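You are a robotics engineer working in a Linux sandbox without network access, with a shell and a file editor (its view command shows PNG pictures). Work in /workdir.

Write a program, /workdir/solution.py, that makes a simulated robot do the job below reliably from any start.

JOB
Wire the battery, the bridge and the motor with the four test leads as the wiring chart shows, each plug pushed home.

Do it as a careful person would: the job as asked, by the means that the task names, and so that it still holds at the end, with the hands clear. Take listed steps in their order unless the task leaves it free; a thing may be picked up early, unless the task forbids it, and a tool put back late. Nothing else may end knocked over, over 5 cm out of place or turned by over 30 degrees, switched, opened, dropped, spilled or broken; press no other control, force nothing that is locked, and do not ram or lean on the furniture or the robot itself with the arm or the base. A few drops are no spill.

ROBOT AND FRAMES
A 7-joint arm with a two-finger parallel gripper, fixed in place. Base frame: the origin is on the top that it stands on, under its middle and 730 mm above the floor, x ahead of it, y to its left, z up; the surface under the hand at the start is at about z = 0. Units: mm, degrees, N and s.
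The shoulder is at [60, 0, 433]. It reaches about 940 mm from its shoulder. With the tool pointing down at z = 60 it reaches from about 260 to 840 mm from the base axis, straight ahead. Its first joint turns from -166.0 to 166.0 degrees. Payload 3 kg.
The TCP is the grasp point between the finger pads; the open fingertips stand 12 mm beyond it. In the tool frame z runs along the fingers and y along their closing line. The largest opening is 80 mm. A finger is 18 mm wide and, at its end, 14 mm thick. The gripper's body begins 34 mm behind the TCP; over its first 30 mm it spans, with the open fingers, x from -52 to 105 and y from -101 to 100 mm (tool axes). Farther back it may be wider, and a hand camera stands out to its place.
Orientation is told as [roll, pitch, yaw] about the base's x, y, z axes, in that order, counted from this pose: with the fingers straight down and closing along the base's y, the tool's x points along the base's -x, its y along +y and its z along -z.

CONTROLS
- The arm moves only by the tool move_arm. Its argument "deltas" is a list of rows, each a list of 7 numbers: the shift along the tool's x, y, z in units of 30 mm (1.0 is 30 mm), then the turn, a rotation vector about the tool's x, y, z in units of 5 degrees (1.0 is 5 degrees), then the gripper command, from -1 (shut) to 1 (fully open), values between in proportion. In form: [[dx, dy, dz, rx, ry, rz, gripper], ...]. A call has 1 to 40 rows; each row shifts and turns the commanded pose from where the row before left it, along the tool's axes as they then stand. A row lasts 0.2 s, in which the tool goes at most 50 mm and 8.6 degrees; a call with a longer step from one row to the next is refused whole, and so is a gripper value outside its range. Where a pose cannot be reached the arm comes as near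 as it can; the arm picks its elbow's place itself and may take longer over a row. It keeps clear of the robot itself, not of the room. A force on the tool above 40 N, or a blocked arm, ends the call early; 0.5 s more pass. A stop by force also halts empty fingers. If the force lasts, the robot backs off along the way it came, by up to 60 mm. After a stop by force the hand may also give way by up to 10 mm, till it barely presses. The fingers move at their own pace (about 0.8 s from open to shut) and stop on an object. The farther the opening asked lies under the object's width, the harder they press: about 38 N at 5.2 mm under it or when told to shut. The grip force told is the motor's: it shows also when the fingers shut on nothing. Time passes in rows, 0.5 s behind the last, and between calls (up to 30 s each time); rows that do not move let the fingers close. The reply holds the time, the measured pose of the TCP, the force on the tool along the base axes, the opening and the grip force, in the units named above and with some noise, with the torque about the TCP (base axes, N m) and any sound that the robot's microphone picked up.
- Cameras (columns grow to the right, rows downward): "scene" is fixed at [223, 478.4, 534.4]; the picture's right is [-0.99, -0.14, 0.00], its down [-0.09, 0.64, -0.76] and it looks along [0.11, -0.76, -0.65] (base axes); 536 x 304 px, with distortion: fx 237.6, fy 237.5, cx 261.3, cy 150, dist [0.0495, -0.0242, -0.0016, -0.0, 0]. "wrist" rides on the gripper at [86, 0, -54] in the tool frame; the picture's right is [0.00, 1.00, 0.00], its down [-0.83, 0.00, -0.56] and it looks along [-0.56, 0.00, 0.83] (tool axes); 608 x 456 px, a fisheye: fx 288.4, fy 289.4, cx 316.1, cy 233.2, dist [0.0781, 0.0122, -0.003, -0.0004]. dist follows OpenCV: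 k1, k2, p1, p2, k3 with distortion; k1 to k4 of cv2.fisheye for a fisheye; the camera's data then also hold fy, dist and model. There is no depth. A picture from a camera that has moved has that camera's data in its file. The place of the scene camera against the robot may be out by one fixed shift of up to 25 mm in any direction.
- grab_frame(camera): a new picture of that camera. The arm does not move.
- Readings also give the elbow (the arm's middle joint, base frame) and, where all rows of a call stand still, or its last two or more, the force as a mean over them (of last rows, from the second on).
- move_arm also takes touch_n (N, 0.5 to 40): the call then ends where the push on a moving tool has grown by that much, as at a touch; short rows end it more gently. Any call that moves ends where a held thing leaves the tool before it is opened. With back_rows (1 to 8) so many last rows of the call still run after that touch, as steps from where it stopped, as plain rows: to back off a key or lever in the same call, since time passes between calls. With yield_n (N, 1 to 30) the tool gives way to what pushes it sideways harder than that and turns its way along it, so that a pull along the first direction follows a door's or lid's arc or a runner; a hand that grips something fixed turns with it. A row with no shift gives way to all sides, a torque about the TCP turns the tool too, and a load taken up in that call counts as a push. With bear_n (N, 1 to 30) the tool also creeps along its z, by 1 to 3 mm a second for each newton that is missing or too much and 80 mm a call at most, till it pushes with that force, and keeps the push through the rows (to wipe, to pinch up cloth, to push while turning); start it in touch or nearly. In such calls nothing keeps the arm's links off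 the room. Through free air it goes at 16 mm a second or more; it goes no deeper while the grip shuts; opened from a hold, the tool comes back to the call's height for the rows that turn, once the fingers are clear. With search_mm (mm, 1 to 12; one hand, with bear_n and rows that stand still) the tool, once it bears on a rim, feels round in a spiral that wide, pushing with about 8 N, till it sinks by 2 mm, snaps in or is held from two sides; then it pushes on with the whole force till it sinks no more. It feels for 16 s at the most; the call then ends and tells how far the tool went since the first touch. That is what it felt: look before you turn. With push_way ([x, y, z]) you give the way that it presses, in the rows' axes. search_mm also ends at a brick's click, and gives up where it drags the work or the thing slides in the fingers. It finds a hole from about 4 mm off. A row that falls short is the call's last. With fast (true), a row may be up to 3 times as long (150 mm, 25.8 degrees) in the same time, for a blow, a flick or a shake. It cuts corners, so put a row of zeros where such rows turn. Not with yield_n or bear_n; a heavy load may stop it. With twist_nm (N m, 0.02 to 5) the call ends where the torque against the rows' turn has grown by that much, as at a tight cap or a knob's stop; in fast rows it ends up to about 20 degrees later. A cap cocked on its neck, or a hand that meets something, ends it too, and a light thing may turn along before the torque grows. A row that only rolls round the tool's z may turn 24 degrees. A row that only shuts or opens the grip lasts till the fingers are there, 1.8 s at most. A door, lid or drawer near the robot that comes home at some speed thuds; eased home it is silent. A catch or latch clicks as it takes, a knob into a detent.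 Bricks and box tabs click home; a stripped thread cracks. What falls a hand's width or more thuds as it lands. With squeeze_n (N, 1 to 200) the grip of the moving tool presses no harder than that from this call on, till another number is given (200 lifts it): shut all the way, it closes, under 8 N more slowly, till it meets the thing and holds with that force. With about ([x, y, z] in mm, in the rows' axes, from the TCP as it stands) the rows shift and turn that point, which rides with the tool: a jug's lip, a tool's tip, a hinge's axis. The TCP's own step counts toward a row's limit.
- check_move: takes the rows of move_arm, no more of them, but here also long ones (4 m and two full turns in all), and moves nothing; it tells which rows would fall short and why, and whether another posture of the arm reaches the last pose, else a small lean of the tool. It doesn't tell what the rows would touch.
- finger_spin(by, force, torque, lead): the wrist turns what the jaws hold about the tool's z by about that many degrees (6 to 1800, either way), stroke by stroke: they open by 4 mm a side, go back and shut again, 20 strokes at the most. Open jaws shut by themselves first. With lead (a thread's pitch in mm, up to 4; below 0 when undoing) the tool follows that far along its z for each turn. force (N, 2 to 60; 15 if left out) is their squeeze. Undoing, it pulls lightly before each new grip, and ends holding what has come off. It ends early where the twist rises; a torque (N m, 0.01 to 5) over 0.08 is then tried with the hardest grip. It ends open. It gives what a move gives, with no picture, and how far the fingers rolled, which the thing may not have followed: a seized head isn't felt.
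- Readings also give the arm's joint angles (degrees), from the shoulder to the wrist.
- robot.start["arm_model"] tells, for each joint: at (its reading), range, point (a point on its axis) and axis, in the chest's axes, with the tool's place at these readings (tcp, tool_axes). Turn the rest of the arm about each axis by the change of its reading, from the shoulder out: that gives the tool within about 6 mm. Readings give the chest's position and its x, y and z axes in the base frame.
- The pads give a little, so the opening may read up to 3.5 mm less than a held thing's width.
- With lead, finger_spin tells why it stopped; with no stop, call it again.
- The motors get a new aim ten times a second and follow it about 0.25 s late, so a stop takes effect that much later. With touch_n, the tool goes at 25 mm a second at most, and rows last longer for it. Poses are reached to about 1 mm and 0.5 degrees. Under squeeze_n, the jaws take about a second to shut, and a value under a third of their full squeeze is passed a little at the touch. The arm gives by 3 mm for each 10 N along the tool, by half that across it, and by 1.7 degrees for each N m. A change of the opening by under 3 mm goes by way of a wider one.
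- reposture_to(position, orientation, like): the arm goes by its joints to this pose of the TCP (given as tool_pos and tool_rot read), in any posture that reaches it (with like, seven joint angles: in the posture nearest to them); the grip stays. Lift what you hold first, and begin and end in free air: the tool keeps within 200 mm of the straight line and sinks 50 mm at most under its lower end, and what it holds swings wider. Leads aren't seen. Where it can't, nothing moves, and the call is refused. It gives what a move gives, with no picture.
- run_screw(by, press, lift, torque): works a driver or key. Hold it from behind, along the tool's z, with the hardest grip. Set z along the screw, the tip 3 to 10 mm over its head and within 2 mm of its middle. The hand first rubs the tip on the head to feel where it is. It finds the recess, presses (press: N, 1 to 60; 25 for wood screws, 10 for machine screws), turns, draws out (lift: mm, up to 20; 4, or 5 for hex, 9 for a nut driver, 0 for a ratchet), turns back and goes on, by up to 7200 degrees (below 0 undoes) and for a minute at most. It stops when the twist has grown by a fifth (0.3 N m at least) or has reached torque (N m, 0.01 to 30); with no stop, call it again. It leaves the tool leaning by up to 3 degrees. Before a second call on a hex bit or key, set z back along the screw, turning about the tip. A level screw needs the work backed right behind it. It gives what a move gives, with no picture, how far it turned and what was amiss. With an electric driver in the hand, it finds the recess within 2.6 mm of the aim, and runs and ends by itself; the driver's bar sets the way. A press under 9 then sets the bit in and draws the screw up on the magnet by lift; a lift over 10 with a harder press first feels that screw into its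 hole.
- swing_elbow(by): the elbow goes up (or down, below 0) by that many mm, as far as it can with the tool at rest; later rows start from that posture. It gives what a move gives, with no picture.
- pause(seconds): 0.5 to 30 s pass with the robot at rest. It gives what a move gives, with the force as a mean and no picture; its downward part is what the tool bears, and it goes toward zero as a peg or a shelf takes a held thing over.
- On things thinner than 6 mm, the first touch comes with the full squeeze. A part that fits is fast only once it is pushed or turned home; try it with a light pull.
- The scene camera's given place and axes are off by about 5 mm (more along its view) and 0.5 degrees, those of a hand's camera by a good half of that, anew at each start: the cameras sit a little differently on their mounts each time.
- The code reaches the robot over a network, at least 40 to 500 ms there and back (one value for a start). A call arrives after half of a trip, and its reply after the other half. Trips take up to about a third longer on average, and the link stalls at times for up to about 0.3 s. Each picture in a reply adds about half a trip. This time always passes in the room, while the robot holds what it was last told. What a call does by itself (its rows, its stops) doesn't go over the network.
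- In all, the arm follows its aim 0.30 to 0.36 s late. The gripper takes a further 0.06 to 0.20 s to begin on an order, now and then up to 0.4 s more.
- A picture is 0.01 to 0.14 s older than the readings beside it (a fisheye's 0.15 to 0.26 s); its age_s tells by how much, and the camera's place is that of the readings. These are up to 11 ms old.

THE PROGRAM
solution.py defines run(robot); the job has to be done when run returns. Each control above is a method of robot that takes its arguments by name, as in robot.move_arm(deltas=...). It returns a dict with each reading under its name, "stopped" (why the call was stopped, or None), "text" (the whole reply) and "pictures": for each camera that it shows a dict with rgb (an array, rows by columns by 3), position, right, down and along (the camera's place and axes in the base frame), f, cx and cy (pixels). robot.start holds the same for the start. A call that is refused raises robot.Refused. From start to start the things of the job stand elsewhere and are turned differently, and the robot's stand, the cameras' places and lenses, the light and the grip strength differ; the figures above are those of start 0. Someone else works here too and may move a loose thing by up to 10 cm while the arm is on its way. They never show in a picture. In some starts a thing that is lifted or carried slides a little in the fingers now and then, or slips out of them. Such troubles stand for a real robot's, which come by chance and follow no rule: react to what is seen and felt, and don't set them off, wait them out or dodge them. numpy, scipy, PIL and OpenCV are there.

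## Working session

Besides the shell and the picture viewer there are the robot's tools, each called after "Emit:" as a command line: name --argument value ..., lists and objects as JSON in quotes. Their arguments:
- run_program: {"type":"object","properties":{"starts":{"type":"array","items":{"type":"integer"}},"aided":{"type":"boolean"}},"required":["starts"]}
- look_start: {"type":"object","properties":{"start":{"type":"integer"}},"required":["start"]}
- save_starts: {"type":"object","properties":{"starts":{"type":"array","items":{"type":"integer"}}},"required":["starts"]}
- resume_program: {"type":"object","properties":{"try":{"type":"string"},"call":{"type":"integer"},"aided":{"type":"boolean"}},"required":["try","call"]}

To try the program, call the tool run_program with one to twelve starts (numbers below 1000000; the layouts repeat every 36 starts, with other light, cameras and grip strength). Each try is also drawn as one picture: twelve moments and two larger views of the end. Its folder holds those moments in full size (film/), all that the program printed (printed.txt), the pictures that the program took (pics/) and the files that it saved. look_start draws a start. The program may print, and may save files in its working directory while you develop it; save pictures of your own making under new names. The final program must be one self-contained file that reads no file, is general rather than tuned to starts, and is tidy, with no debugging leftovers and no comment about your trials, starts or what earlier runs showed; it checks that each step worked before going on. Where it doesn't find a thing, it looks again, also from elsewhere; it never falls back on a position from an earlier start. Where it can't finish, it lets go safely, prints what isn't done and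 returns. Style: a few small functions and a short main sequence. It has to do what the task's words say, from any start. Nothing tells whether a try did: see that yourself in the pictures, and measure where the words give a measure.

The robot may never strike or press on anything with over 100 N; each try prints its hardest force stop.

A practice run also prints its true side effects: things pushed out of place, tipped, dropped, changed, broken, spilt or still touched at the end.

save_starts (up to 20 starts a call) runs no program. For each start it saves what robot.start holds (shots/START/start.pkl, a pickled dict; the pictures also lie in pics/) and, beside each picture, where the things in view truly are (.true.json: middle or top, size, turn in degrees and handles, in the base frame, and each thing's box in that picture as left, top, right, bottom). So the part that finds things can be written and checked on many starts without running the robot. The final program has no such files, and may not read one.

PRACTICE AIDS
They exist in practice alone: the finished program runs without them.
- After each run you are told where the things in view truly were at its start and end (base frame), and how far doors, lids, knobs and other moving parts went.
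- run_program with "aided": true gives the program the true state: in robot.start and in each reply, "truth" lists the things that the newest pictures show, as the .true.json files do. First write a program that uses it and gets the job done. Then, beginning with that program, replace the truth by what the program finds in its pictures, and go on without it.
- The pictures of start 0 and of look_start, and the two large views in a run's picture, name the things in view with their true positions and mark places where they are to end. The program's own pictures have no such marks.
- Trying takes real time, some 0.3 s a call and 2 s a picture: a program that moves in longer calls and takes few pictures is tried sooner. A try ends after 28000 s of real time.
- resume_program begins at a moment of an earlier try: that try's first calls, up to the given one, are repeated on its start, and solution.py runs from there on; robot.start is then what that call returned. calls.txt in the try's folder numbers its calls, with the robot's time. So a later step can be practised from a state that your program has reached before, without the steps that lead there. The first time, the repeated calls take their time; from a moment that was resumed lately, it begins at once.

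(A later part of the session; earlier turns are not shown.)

View /workdir/dev/a.png

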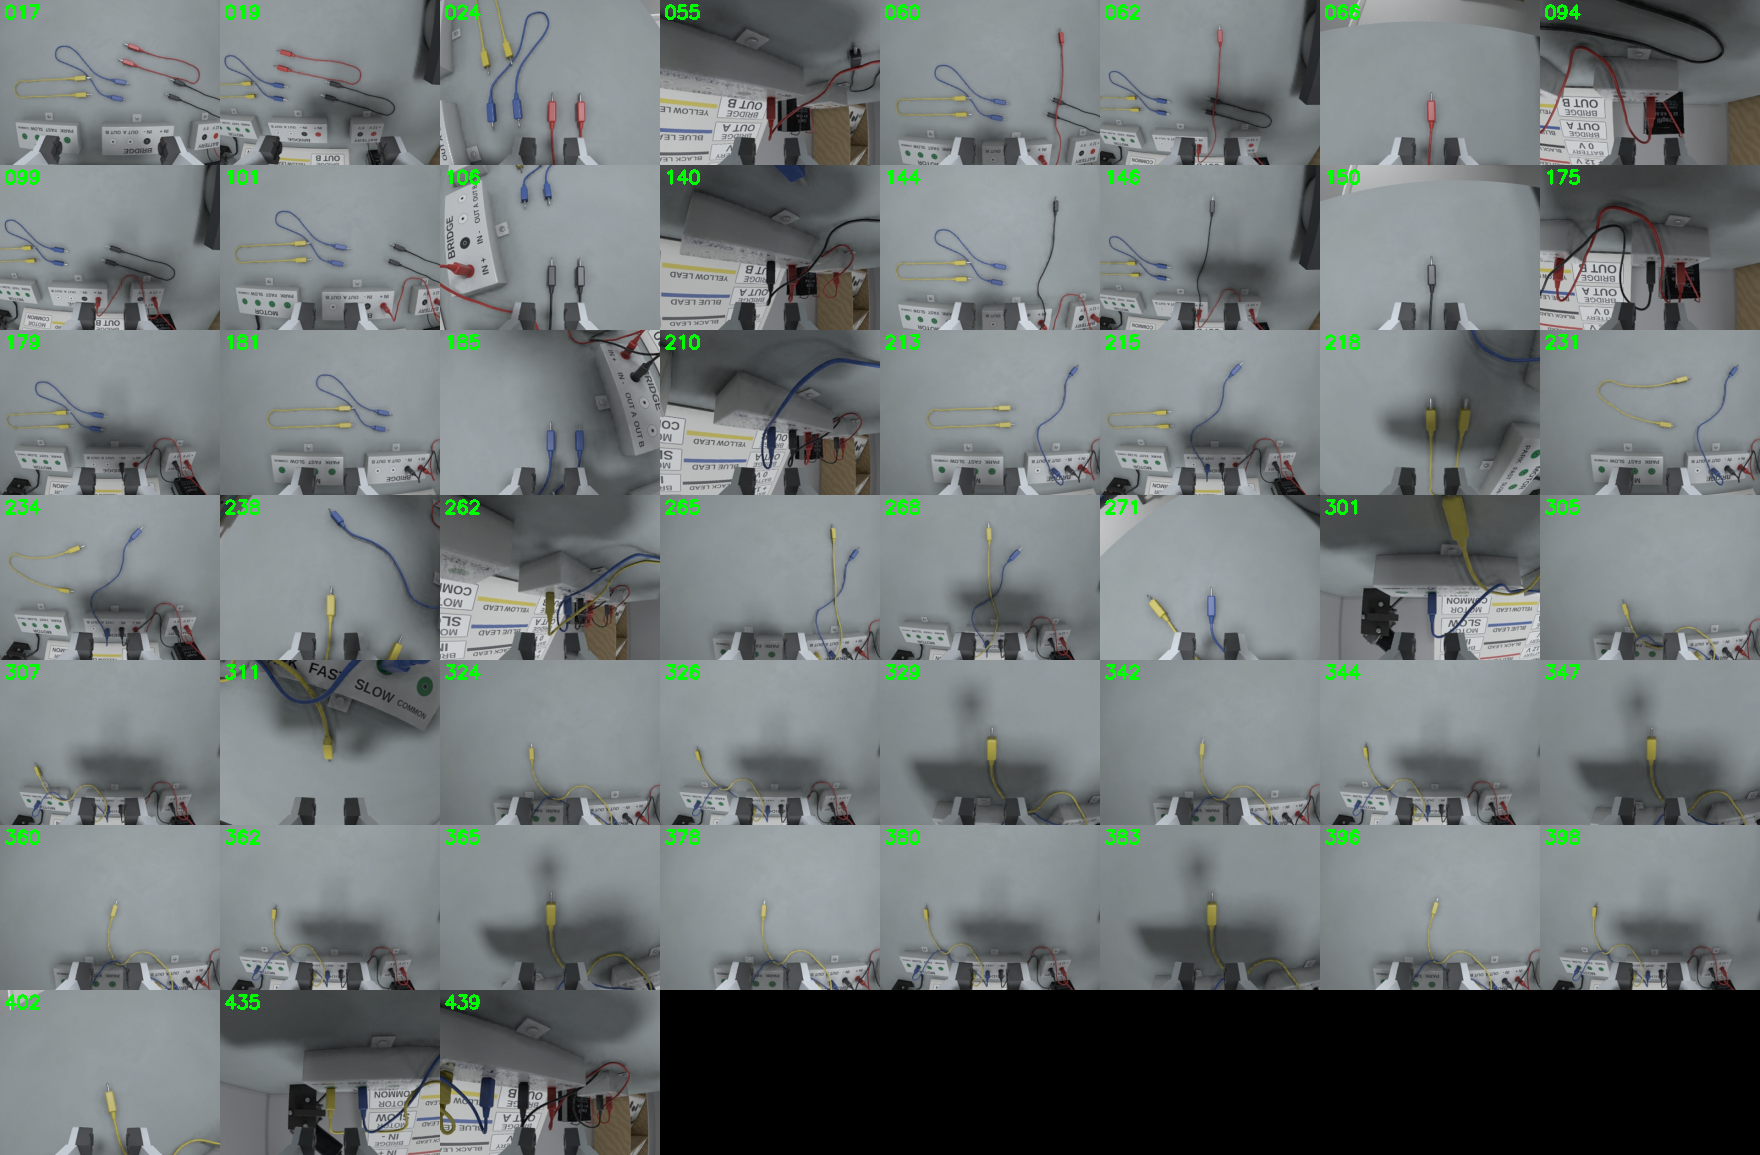

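View /workdir/dev/b.png

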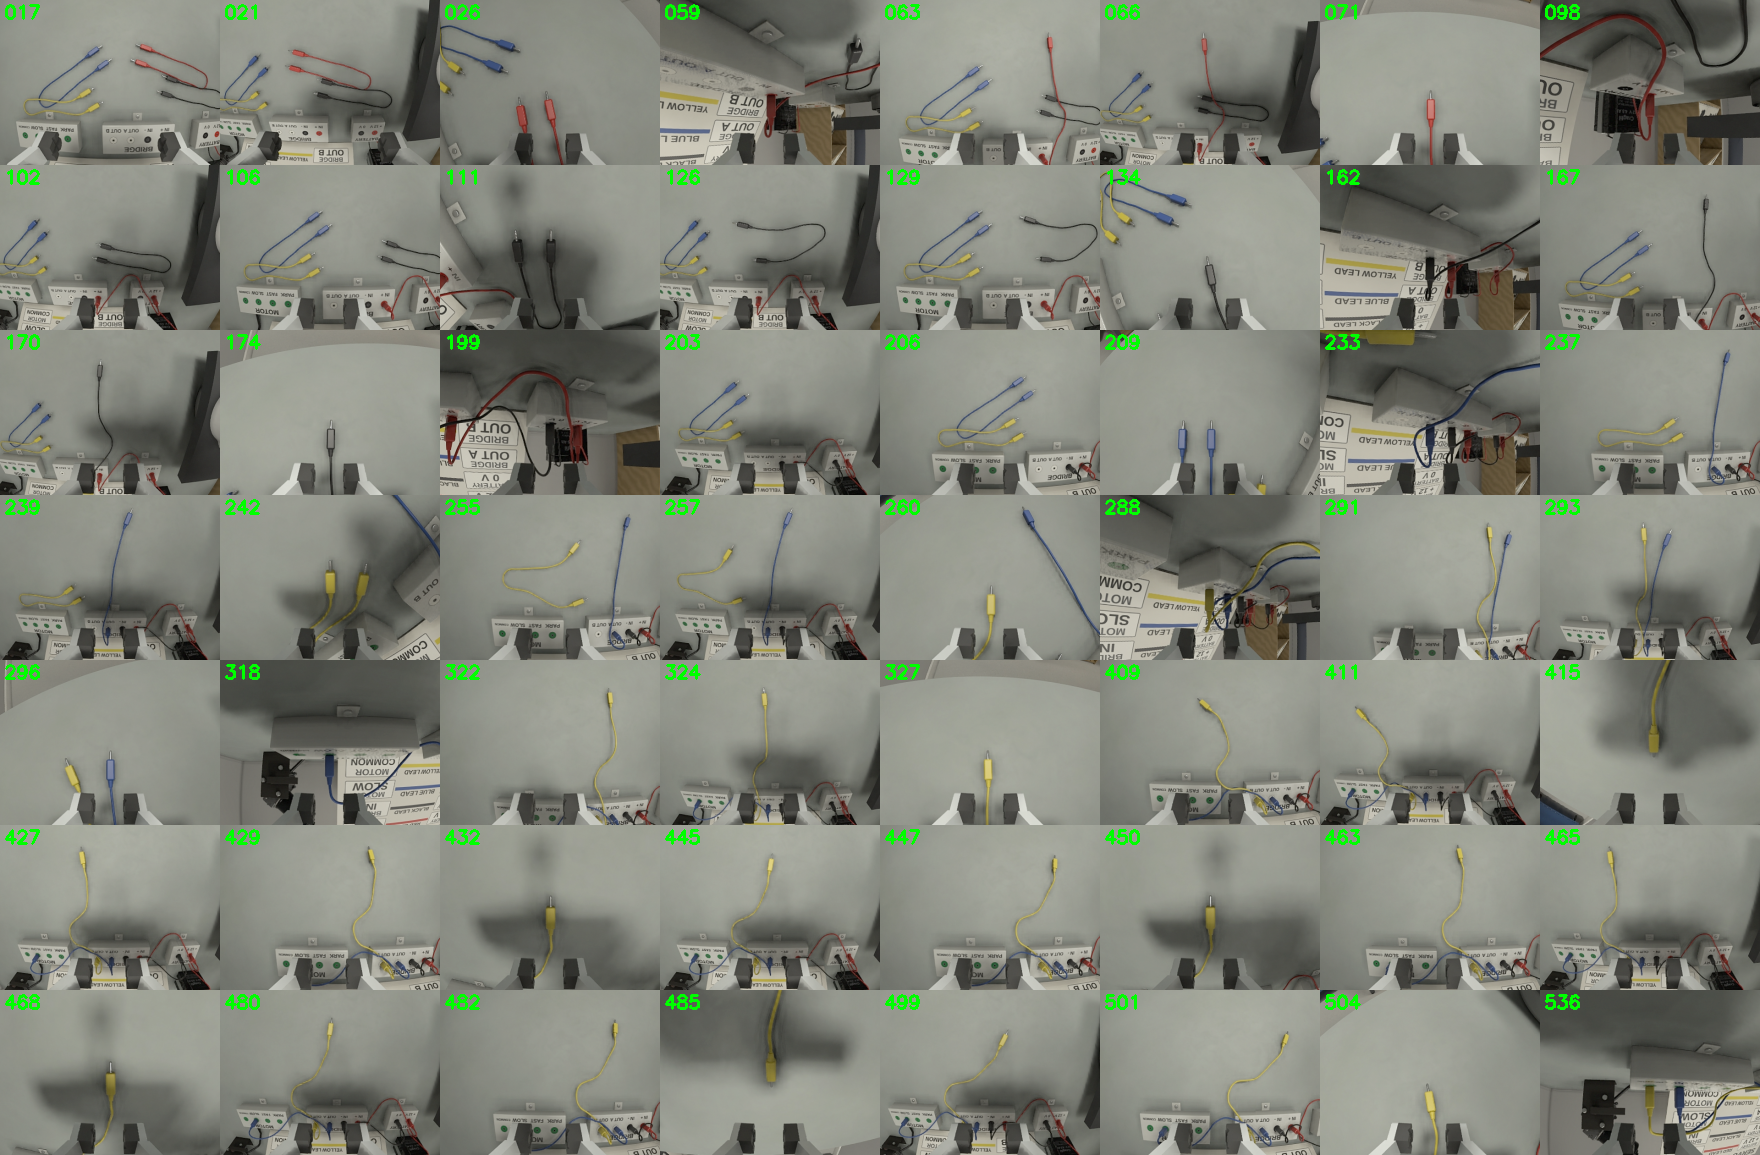

